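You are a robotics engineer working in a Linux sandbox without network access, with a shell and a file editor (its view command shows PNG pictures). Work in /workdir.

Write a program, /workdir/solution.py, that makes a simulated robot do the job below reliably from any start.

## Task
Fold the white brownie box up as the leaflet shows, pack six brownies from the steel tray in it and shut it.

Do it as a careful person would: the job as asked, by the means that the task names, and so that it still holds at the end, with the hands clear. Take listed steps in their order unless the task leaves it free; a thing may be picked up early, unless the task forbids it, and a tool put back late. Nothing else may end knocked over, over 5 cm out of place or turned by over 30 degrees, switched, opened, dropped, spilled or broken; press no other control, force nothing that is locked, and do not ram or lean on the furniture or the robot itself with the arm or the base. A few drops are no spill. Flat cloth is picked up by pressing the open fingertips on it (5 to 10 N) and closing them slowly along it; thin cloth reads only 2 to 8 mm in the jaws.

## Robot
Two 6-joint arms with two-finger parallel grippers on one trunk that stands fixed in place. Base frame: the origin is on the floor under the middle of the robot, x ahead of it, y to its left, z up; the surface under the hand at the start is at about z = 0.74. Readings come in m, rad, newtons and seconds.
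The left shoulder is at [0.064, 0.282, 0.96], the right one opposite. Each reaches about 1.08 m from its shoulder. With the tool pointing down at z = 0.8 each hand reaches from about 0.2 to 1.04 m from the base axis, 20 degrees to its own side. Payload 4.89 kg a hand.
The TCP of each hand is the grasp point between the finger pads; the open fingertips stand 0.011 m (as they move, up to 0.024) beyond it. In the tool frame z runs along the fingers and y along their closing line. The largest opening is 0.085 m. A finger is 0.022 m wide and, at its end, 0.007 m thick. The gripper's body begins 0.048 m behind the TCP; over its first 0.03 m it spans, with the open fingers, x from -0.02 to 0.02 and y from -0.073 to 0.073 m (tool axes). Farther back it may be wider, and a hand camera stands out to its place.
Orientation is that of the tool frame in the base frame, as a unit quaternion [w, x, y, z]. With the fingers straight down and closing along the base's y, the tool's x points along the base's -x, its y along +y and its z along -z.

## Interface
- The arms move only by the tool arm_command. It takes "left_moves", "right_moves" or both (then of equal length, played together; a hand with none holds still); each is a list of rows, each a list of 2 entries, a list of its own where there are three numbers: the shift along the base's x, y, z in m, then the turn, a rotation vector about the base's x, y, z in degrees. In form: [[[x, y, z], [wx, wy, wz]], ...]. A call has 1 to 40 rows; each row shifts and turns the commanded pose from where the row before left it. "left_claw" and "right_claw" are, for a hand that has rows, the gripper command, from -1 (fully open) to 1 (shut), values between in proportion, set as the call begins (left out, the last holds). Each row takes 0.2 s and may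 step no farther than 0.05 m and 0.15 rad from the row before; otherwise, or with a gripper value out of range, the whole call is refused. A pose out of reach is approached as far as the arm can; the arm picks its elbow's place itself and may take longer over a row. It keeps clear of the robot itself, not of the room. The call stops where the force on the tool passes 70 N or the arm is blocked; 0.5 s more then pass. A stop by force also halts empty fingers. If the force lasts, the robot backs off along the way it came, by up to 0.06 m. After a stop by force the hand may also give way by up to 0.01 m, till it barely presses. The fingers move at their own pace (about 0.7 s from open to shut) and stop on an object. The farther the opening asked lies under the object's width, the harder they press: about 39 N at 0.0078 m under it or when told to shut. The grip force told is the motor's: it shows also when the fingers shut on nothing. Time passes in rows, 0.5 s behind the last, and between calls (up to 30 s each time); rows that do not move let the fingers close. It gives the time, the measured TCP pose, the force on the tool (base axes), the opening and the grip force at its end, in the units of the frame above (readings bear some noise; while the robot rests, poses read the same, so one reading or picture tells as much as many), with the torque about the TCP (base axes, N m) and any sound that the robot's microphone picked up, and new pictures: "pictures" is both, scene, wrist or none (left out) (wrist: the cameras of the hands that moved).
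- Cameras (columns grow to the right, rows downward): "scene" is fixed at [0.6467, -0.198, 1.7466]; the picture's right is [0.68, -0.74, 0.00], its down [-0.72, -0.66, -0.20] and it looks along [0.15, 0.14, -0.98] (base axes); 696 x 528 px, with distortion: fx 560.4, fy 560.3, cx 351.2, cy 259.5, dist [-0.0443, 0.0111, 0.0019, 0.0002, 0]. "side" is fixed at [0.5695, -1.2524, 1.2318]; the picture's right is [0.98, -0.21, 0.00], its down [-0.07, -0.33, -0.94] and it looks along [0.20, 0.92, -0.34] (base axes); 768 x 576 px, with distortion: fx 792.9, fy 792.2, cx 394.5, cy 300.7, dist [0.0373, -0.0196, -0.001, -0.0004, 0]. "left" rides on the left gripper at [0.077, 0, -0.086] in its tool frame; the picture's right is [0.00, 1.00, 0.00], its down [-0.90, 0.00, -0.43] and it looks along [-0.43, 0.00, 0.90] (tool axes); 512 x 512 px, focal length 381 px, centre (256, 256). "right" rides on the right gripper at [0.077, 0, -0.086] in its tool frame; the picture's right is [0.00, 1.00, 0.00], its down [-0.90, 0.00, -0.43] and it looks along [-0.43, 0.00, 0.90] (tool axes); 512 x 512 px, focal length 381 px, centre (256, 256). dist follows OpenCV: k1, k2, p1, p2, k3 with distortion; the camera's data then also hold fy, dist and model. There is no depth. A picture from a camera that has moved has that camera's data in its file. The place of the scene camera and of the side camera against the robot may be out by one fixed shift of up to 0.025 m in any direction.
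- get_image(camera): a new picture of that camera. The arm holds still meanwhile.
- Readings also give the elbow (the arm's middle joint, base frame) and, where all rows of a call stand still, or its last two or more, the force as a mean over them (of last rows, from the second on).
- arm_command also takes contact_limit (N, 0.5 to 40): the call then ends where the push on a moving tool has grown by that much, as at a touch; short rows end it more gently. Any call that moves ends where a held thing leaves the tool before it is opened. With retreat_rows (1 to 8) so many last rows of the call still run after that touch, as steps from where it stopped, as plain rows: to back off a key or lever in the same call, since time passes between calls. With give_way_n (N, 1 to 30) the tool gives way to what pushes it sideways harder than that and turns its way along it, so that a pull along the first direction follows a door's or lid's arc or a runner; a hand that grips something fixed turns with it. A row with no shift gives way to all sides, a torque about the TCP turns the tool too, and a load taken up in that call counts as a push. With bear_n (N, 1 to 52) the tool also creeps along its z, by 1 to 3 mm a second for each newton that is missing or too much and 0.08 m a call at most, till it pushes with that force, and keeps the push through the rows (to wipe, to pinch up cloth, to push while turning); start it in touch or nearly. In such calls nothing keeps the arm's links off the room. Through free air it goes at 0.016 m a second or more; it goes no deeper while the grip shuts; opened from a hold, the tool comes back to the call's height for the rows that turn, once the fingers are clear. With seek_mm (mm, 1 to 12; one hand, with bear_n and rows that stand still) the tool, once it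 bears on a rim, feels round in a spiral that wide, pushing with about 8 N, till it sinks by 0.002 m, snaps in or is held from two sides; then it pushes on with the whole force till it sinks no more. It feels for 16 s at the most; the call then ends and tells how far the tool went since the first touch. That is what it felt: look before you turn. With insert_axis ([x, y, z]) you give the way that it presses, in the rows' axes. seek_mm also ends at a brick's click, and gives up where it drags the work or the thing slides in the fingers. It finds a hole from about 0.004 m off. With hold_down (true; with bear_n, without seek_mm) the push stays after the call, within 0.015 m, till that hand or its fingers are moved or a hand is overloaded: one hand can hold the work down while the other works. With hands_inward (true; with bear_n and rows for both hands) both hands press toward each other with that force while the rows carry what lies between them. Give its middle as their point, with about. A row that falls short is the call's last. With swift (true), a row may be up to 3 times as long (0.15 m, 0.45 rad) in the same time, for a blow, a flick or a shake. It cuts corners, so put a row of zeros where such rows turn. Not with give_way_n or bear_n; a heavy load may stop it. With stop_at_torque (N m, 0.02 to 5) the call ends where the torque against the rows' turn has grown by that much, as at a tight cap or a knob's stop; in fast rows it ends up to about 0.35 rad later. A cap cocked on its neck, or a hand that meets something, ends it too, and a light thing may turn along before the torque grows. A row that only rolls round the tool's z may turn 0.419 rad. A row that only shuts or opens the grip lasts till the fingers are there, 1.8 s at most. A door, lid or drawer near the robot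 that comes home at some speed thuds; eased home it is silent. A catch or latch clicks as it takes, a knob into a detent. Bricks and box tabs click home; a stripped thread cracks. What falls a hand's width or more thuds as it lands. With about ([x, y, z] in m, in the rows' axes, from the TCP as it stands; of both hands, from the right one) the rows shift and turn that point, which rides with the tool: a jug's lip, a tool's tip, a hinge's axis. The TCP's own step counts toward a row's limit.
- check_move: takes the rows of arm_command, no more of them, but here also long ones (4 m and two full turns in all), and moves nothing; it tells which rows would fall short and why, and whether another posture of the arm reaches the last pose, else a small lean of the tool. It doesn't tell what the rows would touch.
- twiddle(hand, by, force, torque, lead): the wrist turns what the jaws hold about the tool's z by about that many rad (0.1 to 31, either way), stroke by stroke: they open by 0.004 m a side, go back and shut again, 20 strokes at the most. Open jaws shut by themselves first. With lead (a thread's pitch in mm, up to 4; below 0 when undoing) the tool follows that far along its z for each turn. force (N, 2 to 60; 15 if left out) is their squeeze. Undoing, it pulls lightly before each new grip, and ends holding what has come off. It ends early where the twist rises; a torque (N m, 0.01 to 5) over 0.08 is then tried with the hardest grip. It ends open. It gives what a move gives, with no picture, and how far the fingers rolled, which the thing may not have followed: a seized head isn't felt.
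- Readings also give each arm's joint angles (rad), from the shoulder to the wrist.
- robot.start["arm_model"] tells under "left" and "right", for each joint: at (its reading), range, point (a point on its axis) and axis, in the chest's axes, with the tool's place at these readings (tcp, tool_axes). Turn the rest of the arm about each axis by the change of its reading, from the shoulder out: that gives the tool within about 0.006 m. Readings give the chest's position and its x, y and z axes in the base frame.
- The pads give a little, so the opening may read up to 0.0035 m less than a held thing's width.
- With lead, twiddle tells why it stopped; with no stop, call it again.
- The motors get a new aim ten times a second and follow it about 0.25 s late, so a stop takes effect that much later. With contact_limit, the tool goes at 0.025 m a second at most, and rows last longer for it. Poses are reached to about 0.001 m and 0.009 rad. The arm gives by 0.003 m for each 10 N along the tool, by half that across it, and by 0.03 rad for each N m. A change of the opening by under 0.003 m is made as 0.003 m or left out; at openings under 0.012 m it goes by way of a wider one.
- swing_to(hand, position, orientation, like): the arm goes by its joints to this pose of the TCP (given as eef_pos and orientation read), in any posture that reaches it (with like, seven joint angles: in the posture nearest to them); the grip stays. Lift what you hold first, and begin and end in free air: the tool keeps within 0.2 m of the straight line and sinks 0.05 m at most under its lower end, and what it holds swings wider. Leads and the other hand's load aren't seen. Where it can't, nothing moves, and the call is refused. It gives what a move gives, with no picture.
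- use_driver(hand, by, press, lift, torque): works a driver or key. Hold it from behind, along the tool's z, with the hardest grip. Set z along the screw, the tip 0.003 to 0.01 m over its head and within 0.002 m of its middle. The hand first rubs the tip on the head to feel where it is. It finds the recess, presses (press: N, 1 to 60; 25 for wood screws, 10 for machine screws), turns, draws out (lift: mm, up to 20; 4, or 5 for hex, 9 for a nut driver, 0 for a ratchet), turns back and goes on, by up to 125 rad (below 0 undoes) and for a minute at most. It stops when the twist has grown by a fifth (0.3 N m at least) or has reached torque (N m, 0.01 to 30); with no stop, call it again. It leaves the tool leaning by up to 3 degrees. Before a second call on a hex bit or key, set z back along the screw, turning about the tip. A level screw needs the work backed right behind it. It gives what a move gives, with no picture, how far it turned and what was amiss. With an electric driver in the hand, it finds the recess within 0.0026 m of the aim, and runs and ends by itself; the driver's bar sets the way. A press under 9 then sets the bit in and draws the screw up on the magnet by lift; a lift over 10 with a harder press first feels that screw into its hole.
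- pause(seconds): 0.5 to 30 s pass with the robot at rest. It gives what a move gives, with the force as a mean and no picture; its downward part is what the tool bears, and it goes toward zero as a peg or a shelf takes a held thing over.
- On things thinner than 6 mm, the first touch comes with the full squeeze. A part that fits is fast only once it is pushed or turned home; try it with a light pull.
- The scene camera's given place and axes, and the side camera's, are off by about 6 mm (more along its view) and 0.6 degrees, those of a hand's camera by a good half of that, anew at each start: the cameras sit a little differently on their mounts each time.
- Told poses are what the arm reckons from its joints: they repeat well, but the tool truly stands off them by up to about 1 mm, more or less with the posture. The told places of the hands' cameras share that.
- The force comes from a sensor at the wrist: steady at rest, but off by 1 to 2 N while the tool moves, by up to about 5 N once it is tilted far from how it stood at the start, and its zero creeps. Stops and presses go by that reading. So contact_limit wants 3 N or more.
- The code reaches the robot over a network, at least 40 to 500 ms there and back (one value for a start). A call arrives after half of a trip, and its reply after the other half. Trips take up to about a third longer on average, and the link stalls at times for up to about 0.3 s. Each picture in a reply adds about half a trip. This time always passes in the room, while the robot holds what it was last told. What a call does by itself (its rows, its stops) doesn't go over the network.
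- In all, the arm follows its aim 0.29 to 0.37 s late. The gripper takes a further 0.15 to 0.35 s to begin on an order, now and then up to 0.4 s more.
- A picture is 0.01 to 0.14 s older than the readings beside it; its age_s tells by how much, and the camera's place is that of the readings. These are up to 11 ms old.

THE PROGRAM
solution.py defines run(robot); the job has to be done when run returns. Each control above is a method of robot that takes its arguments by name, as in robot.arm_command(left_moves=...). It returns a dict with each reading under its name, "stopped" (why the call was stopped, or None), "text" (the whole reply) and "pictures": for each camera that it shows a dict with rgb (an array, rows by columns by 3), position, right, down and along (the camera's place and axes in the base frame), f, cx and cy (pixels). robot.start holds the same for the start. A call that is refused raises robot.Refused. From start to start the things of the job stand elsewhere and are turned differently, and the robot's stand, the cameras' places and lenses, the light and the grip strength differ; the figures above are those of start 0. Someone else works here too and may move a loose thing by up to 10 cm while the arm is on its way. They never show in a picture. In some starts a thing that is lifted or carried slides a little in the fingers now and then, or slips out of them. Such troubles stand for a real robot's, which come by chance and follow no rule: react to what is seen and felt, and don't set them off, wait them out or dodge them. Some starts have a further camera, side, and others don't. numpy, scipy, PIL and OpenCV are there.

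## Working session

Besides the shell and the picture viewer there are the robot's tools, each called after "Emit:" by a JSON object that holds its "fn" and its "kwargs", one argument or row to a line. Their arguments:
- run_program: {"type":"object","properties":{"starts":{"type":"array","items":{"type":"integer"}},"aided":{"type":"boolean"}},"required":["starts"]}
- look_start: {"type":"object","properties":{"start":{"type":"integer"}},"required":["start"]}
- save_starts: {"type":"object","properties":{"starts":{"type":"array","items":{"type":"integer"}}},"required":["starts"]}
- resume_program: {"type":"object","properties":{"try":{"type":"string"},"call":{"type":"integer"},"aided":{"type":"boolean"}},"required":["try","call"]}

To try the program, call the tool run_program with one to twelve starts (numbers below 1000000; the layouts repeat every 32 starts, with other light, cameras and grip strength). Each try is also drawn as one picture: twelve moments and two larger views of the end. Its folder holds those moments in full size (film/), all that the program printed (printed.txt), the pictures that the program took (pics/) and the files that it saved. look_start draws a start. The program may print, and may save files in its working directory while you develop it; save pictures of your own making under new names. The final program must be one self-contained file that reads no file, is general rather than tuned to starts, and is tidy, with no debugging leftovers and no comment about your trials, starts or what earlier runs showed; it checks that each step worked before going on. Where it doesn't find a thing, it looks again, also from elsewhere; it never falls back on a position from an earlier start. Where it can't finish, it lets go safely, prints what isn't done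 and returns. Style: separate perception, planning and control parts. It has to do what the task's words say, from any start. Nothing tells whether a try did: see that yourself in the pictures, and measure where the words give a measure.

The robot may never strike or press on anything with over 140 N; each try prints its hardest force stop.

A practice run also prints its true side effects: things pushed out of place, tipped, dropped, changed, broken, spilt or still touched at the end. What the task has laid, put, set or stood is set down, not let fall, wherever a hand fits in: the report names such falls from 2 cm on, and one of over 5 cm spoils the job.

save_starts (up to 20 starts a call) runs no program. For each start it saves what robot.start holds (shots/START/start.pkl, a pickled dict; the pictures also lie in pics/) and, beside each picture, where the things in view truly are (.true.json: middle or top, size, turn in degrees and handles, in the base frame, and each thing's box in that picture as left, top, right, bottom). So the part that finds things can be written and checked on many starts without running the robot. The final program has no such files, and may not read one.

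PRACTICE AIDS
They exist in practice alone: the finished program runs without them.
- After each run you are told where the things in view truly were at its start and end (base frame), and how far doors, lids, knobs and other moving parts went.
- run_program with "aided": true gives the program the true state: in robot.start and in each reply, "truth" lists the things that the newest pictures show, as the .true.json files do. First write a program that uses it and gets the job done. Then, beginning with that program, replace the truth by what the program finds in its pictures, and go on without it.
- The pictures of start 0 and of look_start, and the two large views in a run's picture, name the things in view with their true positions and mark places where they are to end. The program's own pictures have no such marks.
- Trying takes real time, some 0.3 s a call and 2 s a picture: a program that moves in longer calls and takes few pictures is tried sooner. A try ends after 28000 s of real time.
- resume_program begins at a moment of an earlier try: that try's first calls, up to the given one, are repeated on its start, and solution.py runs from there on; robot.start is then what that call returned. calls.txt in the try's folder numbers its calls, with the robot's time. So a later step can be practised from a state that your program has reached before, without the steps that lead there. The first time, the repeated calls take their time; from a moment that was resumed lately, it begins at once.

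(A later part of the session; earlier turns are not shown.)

```bash
cd /workdir && wc -l src/*.py && cat src/e_job.py
```

```text
  236 src/a_model.py
  301 src/b_see.py
  258 src/c_plan.py
  153 src/d_control.py
  573 src/e_job.py
   56 src/lib0.py
   17 src/x.py
   90 src/z_dev.py
 1684 total
# ======================================================================================
# The job
# ======================================================================================

TRIES = 3
SETTING_TIME = 4         # seconds for which a crease is held so that it sets
CARRY_HEIGHT = 0.067     # lift that takes a brownie over the walls
GOOD_MATCH = 0.57        # share of the box's edges that a picture has to show
SIDES = [f"{side} side" for side in SIGN]
BACK_EARS = [f"{side} back ear" for side in SIGN]
FRONT_EARS = [f"{side} front ear" for side in SIGN]
LID_PARTS = ["near wing", "far wing", "flap"]
FOLD_RANGES = {"side": (0, 120), "ear": (-60, 110), "wall": (0, 70), "wing": (0, 120),
               "flap": (0, 110)}


class Job:
    """The steps of the job, and what is known of the box: its place and its folds."""

    def __init__(self, robot):
        self.rig = Rig(robot)
        self.box = Pose.flat(*WORK_AREA, TABLE_HEIGHT, 0)
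        self.folds = {}
        self.table_edge = self.tray = None

    # ---- moves in the box frame ----

    def go(self, speed=FAST, openings=(), left=None, right=None, **options):
        paths = {hand: [self.box @ pose for pose in path]
                 for hand, path in zip(HANDS, (left, right)) if path}
        return self.rig.move(paths, speed, openings, **options)

    def here(self, hand):
        return self.box.inverse() @ self.rig.aim[hand]

    def hop(self, hand, goal, height):
        """A path up to this height of the TCP, across, and down to the goal."""
        return [raised_to(self.here(hand), height), raised_to(goal, height), goal]

    def rise(self, hand, height, speed=FAST):
        self.go(speed, **{hand: [raised_to(self.here(hand), height)]})

    def descend(self, hand, goal, height, opening=0):
        """Hops over the goal and goes down to it, feeling its way wherever card could be."""
        clear = 0.012 + (WALL_HEIGHT if self.folds else CARD)
        above = goal.shifted(max(0.012, clear - lowest(goal, opening)) * Z)
        self.go(openings={hand: opening}, **{hand: self.hop(hand, above, height)})
        if self.go(SLOW, contact_limit=12, **{hand: [goal]}):
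            raise Blocked(f"something is in the {hand} hand's way")

    def within_reach(self, hand, choices):
        """The first of these paths that the hand can follow."""
        for path in choices:
            if self.rig.reaches(hand, [self.box @ pose for pose in path]):
                return path
        raise Failure(f"the work is out of the {hand} hand's reach")

    def left_over(self, u, v, least_lean=30):
        """The left hand standing on the card here, leaned out of the right one's way."""
        poses = (standing(u, v, CARD, axes(toward - 90, lean, toward))
                 for lean in range(least_lean, 46, 5) for toward in (105, 120, 135))
        return self.within_reach("left", ([pose, pose.shifted(0.07 * Z)] for pose in poses))[0]

    def pin(self, hand, pose, height, gap=0.004, force=30):
        """Pins the box to the table with the shut fingers at this pose, unless they do already."""
        if hand not in self.rig.pressing or distance(self.here(hand), pose) > 0.015:
            self.descend(hand, pose.shifted(gap * Z), height)
            self.rig.press_down(hand, force)

    def park_left(self):
        self.go(left=self.hop("left", Pose(vec(0, 0.34, 0.22), axes()), 0.14))

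    # ---- looking and checking ----

    def refit(self, view, loose=(), span=0, yaw_span=0):
        """Finds the box in a view by all but its loose panels; False if it isn't there.

        It is sought close to where it was, or within the spans if they are given.
        """
        unknown = ["floor"] + [name for other in loose for name in carried_by(other)]
        if "inner wall" in self.folds:
            unknown += FRONT_EARS
        model = self.folds, [name for name in PANELS if name not in unknown]
        rough = search_box(view, self.box, *model, span, yaw_span, 0.01) if span else self.box
        guesses = rough, search_box(view, rough, *model, 0.016, 4, 0.004)
        fits = [fit_box([view], guess, *model) for guess in guesses]
        matches = [box_match(view, fit, *model) for fit in fits]
        if max(matches) < GOOD_MATCH:
            return False
        self.box = fits[np.argmax(matches)]
        return True

    def relocate(self, view, loose=()):
        """Finds the box in a view, also if it has been moved; False if it isn't there."""
        return self.refit(view, loose) or self.refit(view, loose, 0.15, 40)

    def look_from(self, hand, target, standoff):
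        """A view of this point, with the hand upright if the arm is long enough for that."""
        yaw = self.box.yaw
        poses = ([viewpoint(target, standoff, axes(-yaw, lean, 150 - yaw))]
                 for lean in (0, 10, 20, 30))
        self.go(openings={hand: MAX_OPENING}, **{hand: self.within_reach(hand, poses)})
        return self.rig.look(hand)

    def locate(self, loose=(), v=-0.08):
        """Looks at the box from above, from several places if need be, and gives the view."""
        self.rise("right", 0.095 if self.folds else 0.04)
        for standoff, shift in ((0.4, 0), (0.47, 0.07), (0.47, -0.05), (0.47, 0.16)):
            view = self.look_from("right", (v + shift) * V, standoff)
            if self.relocate(view, loose):
                return view
        raise Failure("the box is lost from sight")

    def measure(self, loose):
        """Finds the box, and from two sides the folds of the loose panels."""
        v = -0.2 if "back wall" in loose else -0.08
        views = [self.locate(loose, v), self.look_from("right", vec(0.11, v, 0), 0.36)]
        for name in loose:
            names = [name, "lid"] if name == "back wall" else [name]
            low, high = FOLD_RANGES[name.split()[-1]]
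            angle = measure_fold(views, self.box, self.folds, name, low, high, names)
            self.folds[name] = self.folds.get(name, low) if angle is None else angle

    def fold(self, names, least, action, loose=()):
        """Works on each of these panels till it is seen to rest at the least angle or more."""
        for attempt in range(TRIES + 1):
            slack = [name for name in names if self.folds.get(name, 0) < least]
            if not slack:
                return
            if attempt == TRIES:
                raise Failure(f"the {slack[0]} does not stay folded")
            if attempt: note("RETRY", slack)  #DEV
            try:
                for name in slack:
                    action(name)
            except Blocked:
                note("RETRY blocked")  #DEV
                self.rig.let_go()
            self.measure([*loose, *names])

    def do(self, step):
        """Does a step, and begins it anew after a fresh look if a hand is blocked."""
        for _ in range(TRIES - 1):
            try:
                return step(self)
            except Blocked:
                note("RETRY step", _tb.format_exc()[-90:])  #DEV
                self.rig.let_go()
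                self.park_left()
                self.locate()
        return step(self)

    # ---- finding things ----

    def find_blank(self):
        """Finds the flat box and gives the view that shows it."""
        view, middle = self.rig.view("right", self.rig.reading), self.box
        for x, y in ((0, 0), (0, 0.15), (0, -0.2), (-0.15, 0), (0.1, 0), (0, 0)):
            if self.refit(view, span=0.24, yaw_span=60):
                return view
            self.box = middle.shifted(vec(x, y, 0))
            view = self.look_from("right", -0.06 * V, 0.44)
        raise Failure("the flat box is not in sight")

    def find_tray(self, guess):
        """Finds the tray, by the brownies on it, at or round this place (base frame)."""
        aim = guess
        for x, y in ((-0.12, 0.05), (0.1, 0.05), (0, 0.15), (0, -0.08), (0, 0)):
            view = self.look_from("left", self.box.inverse() @ aim, 0.38)
            found = find_brownies(view, self.box.p[2] + TRAY_FLOOR, aim, 0.25)
            if len(found) >= BROWNIE_COUNT:
                self.tray = tray_corners(found)
                return
            aim = np.mean([place.p for place in found], 0) if found else guess + vec(x, y, 0)
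            aim = aim + vec(0.02, 0.1 * y, 0)
        raise Failure("the tray with the brownies is not in sight")

    def calibrate(self, views):
        """Learns from views of the blank how the hands' cameras sit on their mounts."""
        self.box = fit_box(views, self.box, {}, PANELS, self.rig.mounts, (16, 10, 5, 3, 2))

    def survey(self):
        views = [self.find_blank()]
        for spin, x in ((80, -0.1), (-80, -0.1), (-80, -0.2), (0, -0.1), (-80, -0.28)):
            before = self.box
            self.rig.move({"right": [viewpoint(before.p + vec(x, -0.08, 0), 0.34, axes(spin))]})
            view = self.rig.look("right")
            self.relocate(view)
            views = views + [view] if distance(self.box, before) < 0.025 else [view]
            if len(views) > 2:
                self.calibrate(views)
                edges = [find_table_edge(view, self.box) for view in views[-2:]]
                if any(edges):
                    self.table_edge = np.mean([edge for edge in edges if edge])
                    break
        else:
            raise Failure("the edge of the table is not in sight")
        self.go(right=[viewpoint(-0.22 * V, 0.34, axes(-self.box.yaw))])
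        before = self.box
        view = self.look_from("left", 0.11 * V, 0.28)
        self.relocate(self.rig.look("right"))
        if distance(self.box, before) > 0.006:
            views = [self.rig.look("right")]
        self.calibrate(views + [view])
        self.find_tray(self.box.p + vec(-0.02, 0.33, 0))

    # ---- sliding the box ----

    def drag(self, shift):
        """Slides the box by this shift (base frame) with the fingertips pressed on its floor."""
        grips = (standing(0.01, -0.065, CARD + 0.002, axes(-self.box.yaw, lean, 200))
                 for lean in (0, 15, 30))
        above, grip = self.within_reach("right", ([pose.shifted(0.04 * Z), pose] for pose in grips))
        self.descend("right", grip, above.p[2])
        self.rig.wipe("right", DRAG_SLIP * shift, 14)
        self.box = self.box.shifted(shift)
        self.locate()

    def square_up(self):
        push, swing = squaring_push(self.box.yaw)
        self.descend("right", push[0], 0.07)
        self.go(SLOW, right=push, contact_limit=8)
        self.box = self.box @ swing
        self.locate()

    def slide_to_edge(self):
        """Lays the blank partly over the table's edge, where fingers get under its panels."""
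        goal = work_place(self.box, self.table_edge, self.tray)
        # It needs room to turn, both from the tray and from the edge.
        room = abs(sin(self.box.yaw)) * vec(0.1, -0.04, 0)
        self.drag(goal.p + room + 0.01 * U - self.box.p)
        for _ in range(3 * TRIES):
            shift = goal.p - self.box.p
            if abs(self.box.yaw) > 2:
                self.square_up()
            elif abs(shift[0]) > 0.004 or not -0.008 < shift[1] < 0.025:
                self.drag(shift)
            else:
                return
        raise Failure("the flat box could not be slid to the table's edge")

    def keep_at_edge(self):
        """Slides the half folded box back to the table's edge if it has been moved away."""
        goal = work_place(self.box, self.table_edge, self.tray).shifted(-TIPPING_SLIDE * U)
        for _ in range(TRIES):
            shift = goal.p - self.box.p
            if abs(shift[0]) > 0.02 or abs(shift[1]) > 0.05:
                self.park_left()
                self.drag(shift)

    def slide_to_tray(self):
        self.park_left()
        self.find_tray(vec(*self.tray.mean(0), self.box.p[2]))
        goal = packing_place(self.box, self.table_edge, self.tray)
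        for _ in range(TRIES):
            self.drag(goal.p - self.box.p)
            if distance(goal, self.box) < 0.02:
                return
        raise Failure("the box could not be slid next to the tray")

    # ---- side walls and ears ----

    def lift_far_side(self, name):
        """The left hand tips the blank over the table's edge, so that the right gets under it."""
        if name in self.folds:
            self.park_left()
            self.slide_to_edge()
        leans = ((30, 0), (30, 42), (25, 42), (20, 45), (15, 45))
        above, beside, ramp, *arc = self.within_reach("right", starmap(far_side_lift, leans))
        tipper = self.left_over(-0.115, 0.06)
        self.go(openings={"left": 0, "right": 0}, right=[above, beside.shifted(0.02 * Z)],
                left=self.hop("left", tipper.shifted(0.015 * Z), 0.08))
        self.go(SLOW, left=[tipper.shifted(vec(0.006, 0, -0.015))], right=[beside])
        self.go(SLOW, left=[self.here("left"), tipper.shifted(vec(0.008, 0, 0.005))], right=[ramp])
        self.box = self.box @ Pose(-TIPPING_SLIDE * U)
        self.pin("left", self.left_over(0, 0.055), 0.06, gap=0.012)
        self.go(STEADY, right=arc)

    def crease_side(self, name):
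        """Folds a side wall right over. The near one is off the table and is taken from below."""
        self.keep_at_edge()
        self.pin("left", self.left_over(0, 0.055), 0.1)
        arc = side_arc(name, -10, 140, 33) if name == "near side" else side_arc(name, 45, 140)
        beside = arc[0].shifted(0.016 * side_of(name) * U)
        self.go(openings={"right": 0}, right=self.hop("right", beside.shifted(0.03 * Z), 0.11))
        self.go(STEADY, right=[beside] + arc)
        self.go(SLOW, right=side_arc(name, 140, 166))
        self.rig.wait(SETTING_TIME)
        self.go(STEADY, right=side_arc(name, 166, 80))

    def raise_sides(self):
        self.fold(["far side"], 35, self.lift_far_side)
        self.fold(SIDES, 88, self.crease_side)

    def twist_ear(self, name):
        self.pin("left", self.left_over(0.005, 0.188, 40), 0.05)
        twist = ear_twist(name, self.folds.get(name, EAR_SPLAY), 153)
        self.descend("right", twist[0], 0.1, 0.035)
        self.rig.grip("right", FORK)
        self.go(STEADY, right=twist)
        self.rig.wait(SETTING_TIME)
        self.go(STEADY, right=ear_twist(name, 153, 92))
        self.rig.grip("right", 0.02)
        self.go(STEADY, right=[self.here("right").shifted(0.045 * Z)])

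    def fold_ears(self):
        for ears in (BACK_EARS, FRONT_EARS):
            self.fold(ears, 74, self.twist_ear, SIDES)

    # ---- front wall ----

    def raise_front_wall(self):
        """Stands the front wall up and rolls the inner wall over the ears, down into the box."""
        self.keep_at_edge()
        self.pin("right", standing(0.005, -0.06, CARD, axes(0, 30, -90)), 0.1)
        arc = front_wall_arc(self.table_edge - (self.box @ (0.2 * V))[0])
        self.go(openings={"left": 0},
                left=self.hop("left", arc[0].shifted(0.025 * V + 0.03 * Z), 0.05))
        self.go(SLOW, left=[arc[0].shifted(0.025 * V)])
        self.go(STEADY, left=arc)
        roll = [roll_over(over, STRADDLE)[0] for over in steps(15, 95)]
        self.go(STEADY, {"left": STRADDLE}, left=roll[:1] * 3)
        self.go(SLOW, left=roll)
        for over in (110, 125, 140):
            pose, opening = roll_over(over)
            self.go(SLOW, {"left": opening}, left=[pose] * 2)
        self.go(SLOW, {"left": WALL_PINCH}, left=[wall_pinch()])
        if not self.rig.holds("left") or self.rig.opening("left") > WALL_PINCH + 0.005:
            raise Blocked("the inner wall does not roll over")

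    def squeeze_walls(self):
        """The left hand, astride both walls, squeezes the inner one up to the front wall."""
        if distance(self.here("left"), wall_pinch()) > 0.02:
            self.locate(v=-0.2)
            self.descend("left", wall_pinch().shifted(0.011 * V), 0.1, WALL_PINCH)
        self.rig.grip("left", 0.003)
        self.rig.wait(1)
        self.rig.grip("left", WALL_PINCH)
        self.rise("left", 0.1, STEADY)
        self.go(left=[self.left_over(0, 0.2).shifted(0.08 * Z)])

    def lock_front_wall(self):
        """Presses the tabs of the inner wall into the floor's slots till both have clicked."""
        self.go(STEADY, right=[self.here("right").shifted(0.02 * Z)])
        self.folds.update(rolled(180), **dict.fromkeys(SIDES + FRONT_EARS, 90))
        for u, force in ((0, 30), (0.045, 36), (-0.02, 42)):
            self.squeeze_walls()
            self.locate()
            top = standing(u, WALL_V - 0.005, WALL_HEIGHT + CARD, axes())
            self.pin("right", top, 0.1, force=force)
            self.go(STEADY, right=[self.here("right").shifted(0.03 * Z)])
            if self.rig.clicks >= 2:
                return
        if not self.rig.clicks:
            raise Failure("the tabs of the inner wall do not click home")

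    # ---- back wall, wings and flap ----

    def pin_by_back_wall(self):
        self.pin("left", self.left_over(0.02, -0.035), 0.1, force=38)

    def lift_back_wall(self, _name):
        self.keep_at_edge()
        arc = back_wall_arc(-4, 104)
        beside = arc[0].shifted(-0.03 * V)
        self.go(openings={"right": 0}, right=self.hop("right", beside.shifted(0.06 * Z), 0.11))
        self.pin_by_back_wall()
        self.go(STEADY, right=[beside] + arc + back_wall_arc(104, 24))
        self.go(right=[self.here("right").shifted(-0.07 * V - 0.02 * U)])

    def raise_back_wall(self):
        self.fold(["back wall"], 20, self.lift_back_wall)

    def twist(self, name):
        """Takes a wing or the flap between the fingers and turns it over and part way back."""
        self.pin_by_back_wall()
        path = twist_path(name, self.folds)
        self.go(openings={"right": 0.05}, right=self.hop("right", drawn_back(path[0], 0.06), 0.2))
        self.go(STEADY, right=path[:1])
        self.rig.grip("right", FORK)
        self.go(STEADY, right=path)
        self.rig.grip("right", 0.016)
        self.go(STEADY, right=[drawn_back(self.here("right"), 0.06)])

    def bend_lid_parts(self):
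        self.fold(LID_PARTS, 42, self.twist, ["back wall"])

    def crease_wing(self, name):
        self.pin_by_back_wall()
        crease = wing_crease(name, self.folds["back wall"])
        beside = crease[0].shifted(side_of(name) * 0.01 * U)
        self.go(openings={"right": 0}, right=self.hop("right", beside, 0.18))
        self.go(STEADY, right=crease)
        self.go(STEADY, right=[wing_push(name, 0, angle) for angle in steps(178, 70)])
        self.folds["back wall"] = 0

    def crease_wings(self):
        self.fold(["far wing", "near wing"], 85, self.crease_wing, ["back wall", "flap"])

    # ---- packing ----

    def brownies_in(self, view, centre, span):
        """The brownies that a view shows round this point; all in the box frame."""
        found = find_brownies(view, self.box.p[2] + TRAY_FLOOR, self.box @ centre, span)
        return [self.box.inverse() @ place for place in found]

    def look_at_brownies(self):
        """The brownies in and round the box, nearest first, from as many places as it takes."""
        tray = self.box.inverse() @ vec(*self.tray.mean(0), self.box.p[2])
        found, box_seen = [], False
        for u, v in ((0.07, 0.12), tray[:2] + (0.04, 0), (0, 0), (0.15, 0.23), (0, 0.25)):
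            view = self.look_from("left", vec(u, v, 0), 0.42)
            box_seen = box_seen or self.relocate(view)
            if box_seen:
                found += [place for place in self.brownies_in(view, vec(u, v, 0), 0.25)
                          if all(distance(place, other) > 0.025 for other in found)]
            if len(found) >= BROWNIE_COUNT:
                break
        return sorted(found, key=lambda place: np.linalg.norm(place.p))

    def plan_transfer(self, brownie, others):
        """Where to take and leave a brownie, and the poses over these; None if there is no way."""
        for poses in transfers(brownie, others):
            poses += tuple(pose.shifted(CARRY_HEIGHT * Z) for pose in poses)
            if self.rig.reaches("left", [self.box @ pose for pose in poses]):
                return poses
        return None

    def has_brownie(self):
        rig = self.rig
        return rig.holds("left") or sees_held_brownie(rig.look("left"), rig.pose("left"))

    def carry(self, take, leave, over_take, over_leave):
        """Takes the gripped brownie over the front wall and sets it down, unless it is lost.

        If something is in the way there, it goes back to where it lay.
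        """
        gate = over_leave.shifted(vec(-leave.p[0], 0.06 - leave.p[1], 0))
        for speed, path in ((STEADY, [over_take]), (FAST, [gate, over_leave])):
            self.go(speed, left=path)
            if not self.has_brownie():
                return
        self.go(SLOW, left=[leave], contact_limit=5)
        if distance(self.here("left"), leave) > 0.012:
            self.go(STEADY, left=[over_leave, gate, over_take])
            self.go(SLOW, left=[take], contact_limit=5)

    def transfer(self, brownie, others):
        """Puts a brownie in the box, unless a close look or a touch shows that it has moved."""
        self.go(left=[self.plan_transfer(brownie, others)[2]])
        seen = [place for place in self.brownies_in(self.rig.look("left"), brownie.p, 0.07)
                if distance(place, brownie) < 0.008]
        plan = seen and self.plan_transfer(seen[0], others)
        if not plan:
            return
        self.rig.grip("left", BROWNIE_FREE)
        self.go(STEADY, left=[plan[0].shifted(0.022 * Z)])
        if not self.go(SLOW, left=[plan[0]], contact_limit=4):
            self.rig.grip("left", BROWNIE_HELD)
            self.rig.settle("left", BROWNIE_HELD)
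            self.carry(*plan)
            self.rig.grip("left", BROWNIE_FREE)
        self.rise("left", 0.1)

    def pack(self):
        aside = viewpoint(-0.1 * V, 0.44, axes(0, 20, -90))
        self.go(openings={"right": MAX_OPENING}, right=[aside])
        for _ in range(TRIES * BROWNIE_COUNT):
            brownies = self.look_at_brownies()
            for brownie in brownies:
                others = [other for other in brownies if other is not brownie]
                if not is_packed(brownie) and self.plan_transfer(brownie, others):
                    self.transfer(brownie, others)
                    break
            else:
                if sum(beyond_walls(brownie.p) < 0 for brownie in brownies) >= BROWNIE_COUNT:
                    return
        raise Failure("not all brownies are in the box")

    # ---- shutting ----

    def brace(self):
        """Puts the left fingers before the front wall, so that the box can't be pushed away."""
        stop = against("front wall", self.folds, (0, WALL_V + 0.03), FRONT, (0, -FINGER_END, 0))
        behind = standing(0, LID_END - FLAP_HEIGHT - 0.02, 0.018, BEHIND)
        self.go(openings={"right": 0, "left": 0}, right=self.hop("right", behind, 0.3),
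                left=self.hop("left", stop.shifted(0.015 * V), 0.12))
        self.go(STEADY, left=[stop])

    def lift_lid(self):
        """Swings the lid up by its flap and back, after which it rests off the table."""
        lift = [flap_lift(self.folds["flap"], wall) for wall in steps(0, 102, 6)]
        self.go(STEADY, right=[lift[0].shifted(-0.02 * V)] + lift)
        self.go(STEADY, right=lift[:1:-1])
        self.go(STEADY, right=[self.here("right").shifted(-0.04 * V)])

    def lower_lid(self):
        """Pushes the back wall upright and the lid down till its wings are in the box."""
        push = [lid_push(angle) for angle in steps(8, 88, 5)]
        self.go(STEADY, right=[push[0].shifted(-0.05 * V)] + push)
        self.go(SLOW, right=[lid_push(angle) for angle in steps(93, 138, 5)])
        self.rig.grip("right", CLASP)
        self.go(SLOW, right=[lid_clasp(angle) for angle in (56, 60, 66)])

    def tuck_flap(self):
        """The left hand holds the flap in while the right lowers it behind the front wall."""
        self.go(STEADY, left=[self.here("left").shifted(0.05 * V + 0.01 * Z)])
        self.go(STEADY, left=self.hop("left", flap_tuck(62, 40), 0.17))
        self.go(SLOW, left=[flap_tuck(66, flap) for flap in steps(60, 112)])
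        for lid in (72, 76, 80):
            self.go(SLOW, left=[flap_tuck(lid, 112)], right=[lid_clasp(lid)])
        self.go(SLOW, left=[self.here("left").shifted(0.015 * V + 0.003 * Z)])

    def press_lid(self):
        top = standing(0, 0.06, WALL_HEIGHT + CARD, FRONT)
        self.go(STEADY, left=self.hop("left", top.shifted(0.03 * Z), 0.13))
        self.go(SLOW, left=[top.shifted(-0.002 * Z)], contact_limit=15)
        self.rig.wait(SETTING_TIME)
        self.go(STEADY, right=[drawn_back(self.here("right"), 0.08)])

    def is_shut(self):
        """Takes both hands away, gives the lid time to spring up, and looks."""
        self.park_left()
        self.rise("right", 0.3)
        self.folds.update(dict.fromkeys(carried_by("back wall") + BACK_EARS, 90))
        self.rig.wait(SETTING_TIME)
        views = (self.look_from("right", u * U, 0.42) for u in (0.015, 0))
        return any(self.relocate(view, LID_PARTS + BACK_EARS) and looks_shut(view, self.box)
                   for view in views)

    def shut(self):
        self.park_left()
        for attempt in range(TRIES):
            self.locate(["back wall"] if attempt else [], 0.03 if attempt else -0.08)
            try:
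                self.brace()
                if not attempt:
                    self.lift_lid()
                self.lower_lid()
                self.tuck_flap()
                self.press_lid()
            except Blocked:
                self.rig.let_go()
            if self.is_shut():
                return
            note("RETRY shut")  #DEV
        raise Failure("the lid does not stay shut")

    STEPS = ((survey, "find the blank and the tray"),
             (slide_to_edge, "slide the blank to the table's edge"),
             (raise_sides, "raise the side walls"),
             (fold_ears, "fold the ears in"),
             (raise_front_wall, "roll the front wall over the ears"),
             (lock_front_wall, "lock the front wall"),
             (raise_back_wall, "raise the back wall"),
             (bend_lid_parts, "bend the lid's flap and wings"),
             (crease_wings, "stand the lid's wings up"),
             (slide_to_tray, "slide the box next to the tray"),
             (pack, "pack the six brownies"),
             (shut, "shut the lid"))


def run(robot):
    job = Job(robot)
    for k, (step, _) in enumerate(Job.STEPS):
        try:
            job.do(step)
        except (Failure, robot.Refused) as trouble:
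            job.rig.let_go()
            print(f"Stopped: {trouble}.")
            print(f"Not done: {'; '.join(text for _, text in Job.STEPS[k:])}.")
            return
    print("The box is folded, packed with six brownies and shut.")
```

```bash
cd /workdir && cat src/d_control.py src/c_plan.py
```

```text
# ======================================================================================
# Control
# ======================================================================================

ROW_TIME = 0.2
MAX_ROWS = 40
MAX_CALLS = 15           # for one move
FAST, STEADY, SLOW = 0.22, 0.09, 0.04      # speeds in m/s
STILL = [[0, 0, 0], [0, 0, 0]]


class Blocked(Failure):
    """An arm did not get where it was sent."""


def row_between(a, b):
    return [(b.p - a.p).tolist(), Rotation.from_matrix(b.R @ a.R.T).as_rotvec(degrees=True).tolist()]


def subdivide(paths, speed):
    """The poses of the hands after each row, when they pass their waypoints together."""
    stations = []
    for k in range(1, max(map(len, paths.values()))):
        legs = {}
        for hand, path in paths.items():
            start, goal = (path[min(i, len(path) - 1)] for i in (k - 1, k))
            legs[hand] = (start, *np.array(row_between(start, goal)))
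        count = 1 + int(max(max(np.linalg.norm(shift) / (speed * ROW_TIME), np.linalg.norm(spin) / 8.4)
                            for _, shift, spin in legs.values()))
        stations += [{hand: Pose(start.p + part * shift, turn(spin, part) @ start.R)
                      for hand, (start, shift, spin) in legs.items()}
                     for part in np.arange(1, count + 1) / count]
    return stations


class Rig:
    """Moves the hands through poses in the base frame and takes their pictures."""

    def __init__(self, robot):
        self.robot, self.reading = robot, robot.start
        self.arms = {hand: Arm(robot.start, hand) for hand in HANDS}
        self.mounts = {hand: np.zeros(6) for hand in HANDS}
        self.aim = {hand: self.pose(hand) for hand in HANDS}
        self.pressing = set()
        self.clicks = 0

    def pose(self, hand):
        w, x, y, z = self.reading[f"{hand}_orientation"]
        return Pose(self.reading[f"{hand}_eef_pos"], Rotation.from_quat([x, y, z, w]).as_matrix())

    def force(self, hand):
        return np.array(self.reading[f"{hand}_wrist_force"])

    def opening(self, hand):
        return self.reading[f"{hand}_grip_width"]

    def holds(self, hand):
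        return self.reading[f"{hand}_grasp_force"] > 0.45

    def reaches(self, hand, poses):
        return all(self.arms[hand].spare(pose) > 0.012 for pose in poses)

    def view(self, hand, reply):
        bodies = [self.pose(owner) @ hull for owner in HANDS
                  for hull in finger_hulls(self.opening(owner)) + WRIST_HULLS * (owner != hand)]
        return View(reply["pictures"][hand], hand, self.mounts[hand], bodies)

    def look(self, hand):
        return self.view(hand, self.robot.get_image(camera=hand))

    def command(self, rows, openings, **options):
        """One call of the arms; gives why it stopped early, or None."""
        for hand in rows:
            options[f"{hand}_moves"] = rows[hand]
            if hand in openings:
                options[f"{hand}_claw"] = float(np.clip(1 - 2 * openings[hand] / MAX_OPENING, -1, 1))
        self.reading = self.robot.arm_command(**options)
        stopped = self.reading["stopped"]
        self.clicks += "".join(re.findall(r"heard:.*", self.reading["text"])).count("click")
        for hand in HANDS:
            # A hand that bears on something stands off its aim; a free one is at it.
            if stopped or np.linalg.norm(self.force(hand)) < 3 or ("bear_n" in options and hand in rows):
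                self.aim[hand] = self.pose(hand)
        return stopped

    def move(self, paths, speed=FAST, openings=(), **options):
        """Takes the hands through their poses together; True if a touch ended that."""
        for hand in self.pressing & set(paths):
            self.ease_off(hand)
        stations = subdivide({hand: [self.aim[hand]] + paths[hand] for hand in paths}, speed)
        for _ in range(MAX_CALLS):
            batch, stations = stations[:MAX_ROWS], stations[MAX_ROWS:]
            rows = {hand: [row_between(a[hand], b[hand]) for a, b in zip([self.aim] + batch, batch)]
                    for hand in paths}
            self.aim.update(batch[-1])
            stopped = self.command(rows, openings, **options)
            if stopped and "left the tool" in stopped:
                # Card that springs off the fingers and cake that gives both count as lost.
                done = int(re.search(r"stopped in row (\d+)", self.reading["text"]).group(1))
                stations = batch[done - 1:] + stations
            elif stopped and "contact_limit" in options:
                return True
            elif stopped or "out of reach" in self.reading["text"]:
                raise Blocked(f"an arm did not get there ({stopped or 'out of reach'})")
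            if not stations:
                return False
            onward = {hand: [self.aim[hand], stations[0][hand]] for hand in paths}
            stations = subdivide(onward, 1.1 * speed) + stations[1:]
        raise Blocked("an arm keeps being stopped")

    def wait(self, seconds):
        self.reading = self.robot.pause(seconds=seconds)

    def grip(self, hand, opening):
        self.command({hand: [STILL]}, {hand: opening})

    def settle(self, hand, opening):
        """Waits for the fingers to come to rest; on a soft thing they may hunt for a while."""
        calm = 0
        for _ in range(10):
            self.wait(0.5)
            calm = calm + 1 if abs(self.opening(hand) - opening - 0.0005) < 0.001 else 0
            if calm == 2:
                return

    def wipe(self, hand, shift, force):
        """Moves a hand by this shift while it bears on what is under it."""
        self.command({hand: [STILL] * 2}, {}, bear_n=force)
        self.move({hand: [self.aim[hand].shifted(shift)]}, STEADY, bear_n=force)

    def press_down(self, hand, force):
        """Bears straight down with this force, and keeps it up till the hand is moved again."""
        self.pressing.add(hand)
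        for _ in range(5):
            self.command({hand: [STILL] * 5}, {}, bear_n=force, hold_down=True, insert_axis=[0, 0, -1])
            if self.force(hand)[2] > 0.85 * force:
                return
        raise Failure(f"the {hand} hand found nothing to press on")

    def ease_off(self, hand):
        """Lifts a pressing hand free; till then its aim lies under the surface."""
        self.pressing.remove(hand)
        self.command({hand: [[[0, 0, 0.01], [0, 0, 0]]] * 3}, {})

    def let_go(self):
        """Loosens both hands and draws them back along their fingers, as far as they will go."""
        for hand in HANDS:
            with suppress(Blocked, self.robot.Refused):
                if self.holds(hand) and self.opening(hand) > 0.001:
                    self.grip(hand, self.opening(hand) + 0.015)
                self.move({hand: [drawn_back(self.pose(hand), 0.09)]}, STEADY, contact_limit=20)


# ======================================================================================
# Planning: poses and paths of the hands, in the box frame unless told otherwise
# ======================================================================================

DOWN = np.diag([-1.0, 1.0, -1.0])
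EDGE_U = -0.045          # where the table ends under the blank while it is folded
STRADDLE = 0.056         # opening of the fingers round the front wall
WALL_PINCH = 0.034       # and round both front wall and inner wall,
FORK = 0.0055            # and round a single panel, which they turn without squeezing
CLASP = 0.06             # and round the corner of lid and back wall
BROWNIE_FREE = 0.046     # and round a brownie,
BROWNIE_HELD = 0.033     # which they then hold with 1 to 2 N
EAR_SPLAY = -40          # where the ears rest after their side wall has been folded right over
DRAG_SLIP = 1.14         # fingertips slide a little on card that they drag
TIPPING_SLIDE = 0.013    # a blank that is tipped over the edge slides this far toward it
SLOTS = [vec(u, v, CARD) for u in (0.049, 0, -0.049) for v in (-0.031, 0.0275)]
SPARE_SLOTS = [vec(u, v, CARD) for u, v in product(np.linspace(0.052, -0.052, 14), repeat=2)]


def axes(spin=0, lean=0, toward=90):
    """Tool axes: fingers down and closing along v, spun about z, the wrist leaned to a bearing."""
    return turn((-sin(toward), cos(toward), 0), lean) @ turn(Z, spin) @ DOWN


BEHIND = axes(0, 42, -90)
FRONT = axes(0, 42, 90)


def hand_at(tip, R, opening=0):
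    """The TCP pose that has the middle between the fingertips at this point."""
    return Pose(tip - tip_length(opening) * R[:, 2], R)


def lowest(tool, opening=0):
    return (tool @ finger_points(opening))[:, 2].min()


def standing(u, v, z, R, opening=0):
    """The pose whose lowest fingertip corner is on the level z."""
    tool = hand_at(vec(u, v, z), R, opening)
    return tool.shifted((z - lowest(tool, opening)) * Z)


def drawn_back(tool, by):
    return tool.shifted(-by * tool.R[:, 2])


def raised_to(tool, height):
    return tool.shifted(max(0, height - tool.p[2]) * Z)


def viewpoint(target, standoff, R):
    """The pose from which the hand's camera sees the target, clear of the fingers."""
    return Pose(target - R @ (CAMERA.p + standoff * vec(-sin(15), 0, cos(15))), R)


def against(name, folds, spot, R, by=(0, 0, 0), floor=0.003, opening=0):
    """The pose in which the fingers touch a panel's outside at about this spot of it.

    "by" is the part of the fingers that does so, in the tool's axes from the tip.
    """
    panel = panel_poses(folds)[name]
    tool = hand_at(panel @ vec(*spot, 0) - R @ by, R, opening)
    points = finger_points(opening)
    points = panel.inverse() @ tool @ points[points[:, 1] * by[1] >= 0]
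    depth = points[inside_outline(points, PANELS[name].outline), 2].max()
    tool = tool.shifted(-depth * panel.R[:, 2])
    return drawn_back(tool, max(0, floor - lowest(tool, opening)) / -R[2, 2])


def steps(start, end, step=10):
    return np.linspace(start, end, int(np.ceil(abs(end - start) / step)) + 1)


def tray_corners(brownies):
    """The corners of the tray under two rows of three brownies, in the base frame."""
    places = np.array([brownie.p[:2] for brownie in brownies])
    directions = np.linalg.svd(places - places.mean(0))[2]
    return places.mean(0) + (TRAY / 2 * [(1, 1), (1, -1), (-1, -1), (-1, 1)]) @ directions


def work_place(box, table_edge, tray):
    """Where the blank is folded: square to the table, clear of the tray, partly over the edge."""
    return Pose.flat(table_edge - EDGE_U, tray[:, 1].min() - 0.24, box.p[2], 0)


def packing_place(box, table_edge, tray):
    """Where the box is packed and shut: wholly on the table, next to the tray."""
    return Pose((table_edge + 0.1, tray[:, 1].min() - 0.155, box.p[2]))


def squaring_push(yaw):
    """A push on the flat blank's near edge that turns it back by this angle: path and effect."""
    # Pushed at one end, it swings about a point beyond its middle.
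    u, v, centre = (-0.082, 0.174, -0.21) if yaw > 0 else (-0.1265, -0.26, 0.11)
    touch = standing(u - FINGER_HALF_WIDTH, v, 0.0012, axes())
    swings = [Pose.about(centre * V, Z, -angle) for angle in steps(0, yaw, 5)]
    return [touch.shifted(-0.008 * U)] + [swing @ touch for swing in swings], swings[-1]


def side_arc(name, start, end, lean=0, rake=0):
    """Folds a side wall. While it is low, the fingers lean outward as a ramp under its rim."""
    s, path = side_of(name), []
    for angle in steps(start, end):
        radius, overlap = (np.interp(angle, [90, 140], ends) for ends in ([SIDE_HEIGHT, 0.044], [0.018, 0]))
        R = turn(s * V, np.interp(angle, [35, 90], [lean, 0])) @ axes(0, rake, -90)
        tool = against(name, {name: angle}, (s * (SIDE_U + radius), -0.045), R,
                       (s * FINGER_HALF_WIDTH, 0, -overlap), floor=0.003 if s > 0 else -1)
        path.append(tool.shifted(np.interp(angle, [125, 150], [0, -0.006]) * Z))
    return path


def far_side_lift(lean, rake):
    """Down beyond the far side wall, in under its rim when the blank is tipped, and up with it."""
    arc = side_arc("far side", 30, 110, lean, rake) + side_arc("far side", 110, 50, 0, rake)
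    ramp = standing(SIDE_U + 0.046 - 0.0001 * lean, -0.045, 0.003, arc[0].R)
    return [ramp.shifted(vec(0.022, 0, 0.04)), ramp.shifted(0.022 * U), ramp] + arc


def ear_twist(name, start, end):
    """Astride an ear from above, the fingers turn it and at once keep its side wall upright."""
    s, e = side_of(name), 1 if "front" in name else -1
    square = hand_at(vec(s * (SIDE_U - 0.05), e * EAR_V, 0.028), axes(0, 15, 90 - 90 * s), FORK)
    return [Pose.about(vec(s * SIDE_U, e * EAR_V, 0), s * e * Z, angle - 90) @ square
            for angle in steps(start, end, 8)]


def front_wall_arc(edge_u):
    """From under the inner wall's overhanging corner till the front wall stands."""
    end = INNER_START + INNER_HEIGHT
    return [against("inner wall", {"front wall": angle},
                    (np.interp(angle, [20, 90], [edge_u - 0.026, -0.02]), end),
                    axes(0, np.interp(angle, [20, 80], [42, 30])), (0, -FINGER_BACK, -0.018), -1)
            for angle in steps(-5, 90, 9)]


def rolled(over):
    top = np.interp(over, [0, 130, 180], [0, 95, 90])
    return {"front wall": 90, "wall top": top, "inner wall": over - top}


def roll_over(over, opening=None):
    """One fingertip on the inner wall when it is so far over, the other outside the front wall."""
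    R = axes(0, np.interp(over, [85, 130], [30, 0]))
    tip = panel_poses(rolled(over))["inner wall"] @ vec(-0.01, INNER_START + 0.036, 0)
    opening = opening or (WALL_V + CARD / 2 - tip[1]) / R[1, 1]
    return hand_at(tip + opening / 2 * R[:, 1], R, opening), opening


def wall_pinch():
    """The fingers upright round both walls, the outer one on the front wall."""
    return hand_at(vec(-0.01, WALL_V + CARD / 2 - WALL_PINCH / 2, 0.006), axes(), WALL_PINCH)


def back_wall_arc(start, end):
    """The fingers carry the lid up by the corner of its near wing, which is off the table."""
    return [against("near wing", {"back wall": min(angle, 90), "lid": max(angle - 90, 0)},
                    (-0.096, np.interp(angle, [30, 70], [-0.305, -0.285])), BEHIND,
                    (0, FINGER_BACK, np.interp(angle, [30, 70], [-0.02, 0])), -1)
            for angle in steps(start, end, 8)]


def astride(name, folds, tip, opening):
    """The fingers on both sides of the lid or of one of its panels, come from the lid's free end."""
    return panel_poses(folds)[name] @ hand_at(vec(*tip), np.column_stack([-U, Z, V]), opening)


def twist_path(name, folds):
    """Astride a wing or the flap, the fingers turn it over and back to where it then rests."""
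    if name == "flap":
        spot, over = (0, LID_END - 0.018), 115
    else:
        spot, over = (side_of(name) * (WING_U + 0.032), -0.274), 110
    return [astride(name, {**folds, name: angle}, (*spot, CARD / 2), FORK)
            for angle in (*steps(folds.get(name, 0), over), *steps(over, over - 55))]


def wing_push(name, wall, angle):
    """The side of the shut fingers on a wing, when the back wall and the wing have these angles."""
    s = side_of(name)
    radius, overlap = (np.interp(angle, [90, 140], ends) for ends in ([WING_HEIGHT, 0.035], [0.018, 0]))
    flat = against(name, {name: angle}, (s * (WING_U + radius), -0.222), axes(), (s * FINGER_HALF_WIDTH, 0, -overlap))
    return panel_poses({"back wall": wall})["lid"] @ flat


def wing_crease(name, wall):
    """Stands a wing up, takes the lid down to the table by it, and there folds it right over."""
    return ([wing_push(name, wall, angle) for angle in steps(20, 98)]
            + [wing_push(name, angle, 98) for angle in steps(wall, 0)]
            + [wing_push(name, 0, angle) for angle in steps(98, 178)])


def beyond_walls(points):
    """How far the points are beyond the inner faces of the box's walls; below 0 inside."""
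    return np.max(abs(points[..., :2] - (0, -0.0017)) - 0.085, -1)


def is_packed(brownie):
    """Whether it lies in the box and leaves room for the wings and the flap."""
    corners = brownie @ (BROWNIE * list(product((-0.5, 0.5), (-0.5, 0.5), (0,))))
    return beyond_walls(corners).max() < -0.01


def is_clear(slot, brownie):
    """Whether another brownie fits in this slot beside it."""
    spread = BROWNIE[0] / 2 * (abs(cos(brownie.yaw)) + abs(sin(brownie.yaw)))
    return abs(brownie.p - slot).max() > BROWNIE[0] / 2 + spread + 0.002


def finger_room(tool, brownies):
    """The least gap between the fingers, open round a brownie, and other brownies or the walls."""
    points = tool @ finger_points(BROWNIE_FREE)
    low = points[points[:, 2] < WALL_HEIGHT]
    inside = beyond_walls(tool.p) < 0
    gaps = [-beyond_walls(low).max() - 0.001 if inside else beyond_walls(low).min() - 0.012]
    low = points[points[:, 2] < BROWNIE[2] + TRAY_FLOOR]
    gaps += [abs(brownie.inverse() @ low)[:, :2].max(1).min() - BROWNIE[0] / 2 for brownie in brownies]
    return min(gaps)


def transfers(brownie, others):
    """Pairs of poses in which a hand could take this brownie and set it down in a free slot."""
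    for lean in (8, 15, 22):
        hold = standing(0, 0, 0.003, axes(0, lean, 180), BROWNIE_HELD)
        takes = (Pose.flat(*brownie.p, wrap(brownie.yaw, 90) + spin) @ hold for spin in (0, -90, 90))
        leaves = (Pose.flat(*slot, spin).shifted(0.0005 * Z) @ hold
                  for spin in (0, -90) for slot in SLOTS + SPARE_SLOTS
                  if all(is_clear(slot, other) for other in others))
        leave = next((pose for pose in leaves if finger_room(pose, others) > 0), None)
        yield from ((take, leave) for take in takes if leave and finger_room(take, others) > 0)


def flap_lift(flap, wall):
    """The shut fingers under the bent flap, by which they lift the lid."""
    radius, overlap = (np.interp(wall + flap, [40, 60], ends) for ends in ([FLAP_HEIGHT, 0.022], [0.022, 0.004]))
    return against("flap", {"back wall": wall, "flap": flap}, (0, LID_END - radius), BEHIND, (0, FINGER_BACK, -overlap))


def lid_push(angle):
    """The shut fingers behind the lid; low down on it they keep the back wall upright."""
    radius = np.interp(angle, [45, 85], [LID_LENGTH - 0.02, 0.018])
    by = (0, np.interp(angle, [90, 138], [FINGER_END, 0]), 0)
    folds = {"back wall": min(angle, 90), "lid": max(angle - 90, 0)}
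    return against("lid", folds, (0, LID_START - radius), BEHIND, by)


def lid_clasp(angle):
    """One open finger on the lid, when it is folded so far, and the other behind the back wall."""
    radius = CLASP * BEHIND[1, 1] / sin(angle)
    tip = panel_poses({"back wall": 90, "lid": angle})["lid"] @ vec(0, LID_START - radius, 0)
    return hand_at(tip - CLASP / 2 * BEHIND[:, 1], BEHIND, CLASP)


def flap_tuck(lid, flap):
    folds = {"back wall": 90, "lid": lid, "flap": flap}
    return against("flap", folds, (0, LID_END - 0.02), FRONT, (0, -FINGER_END, 0))
```

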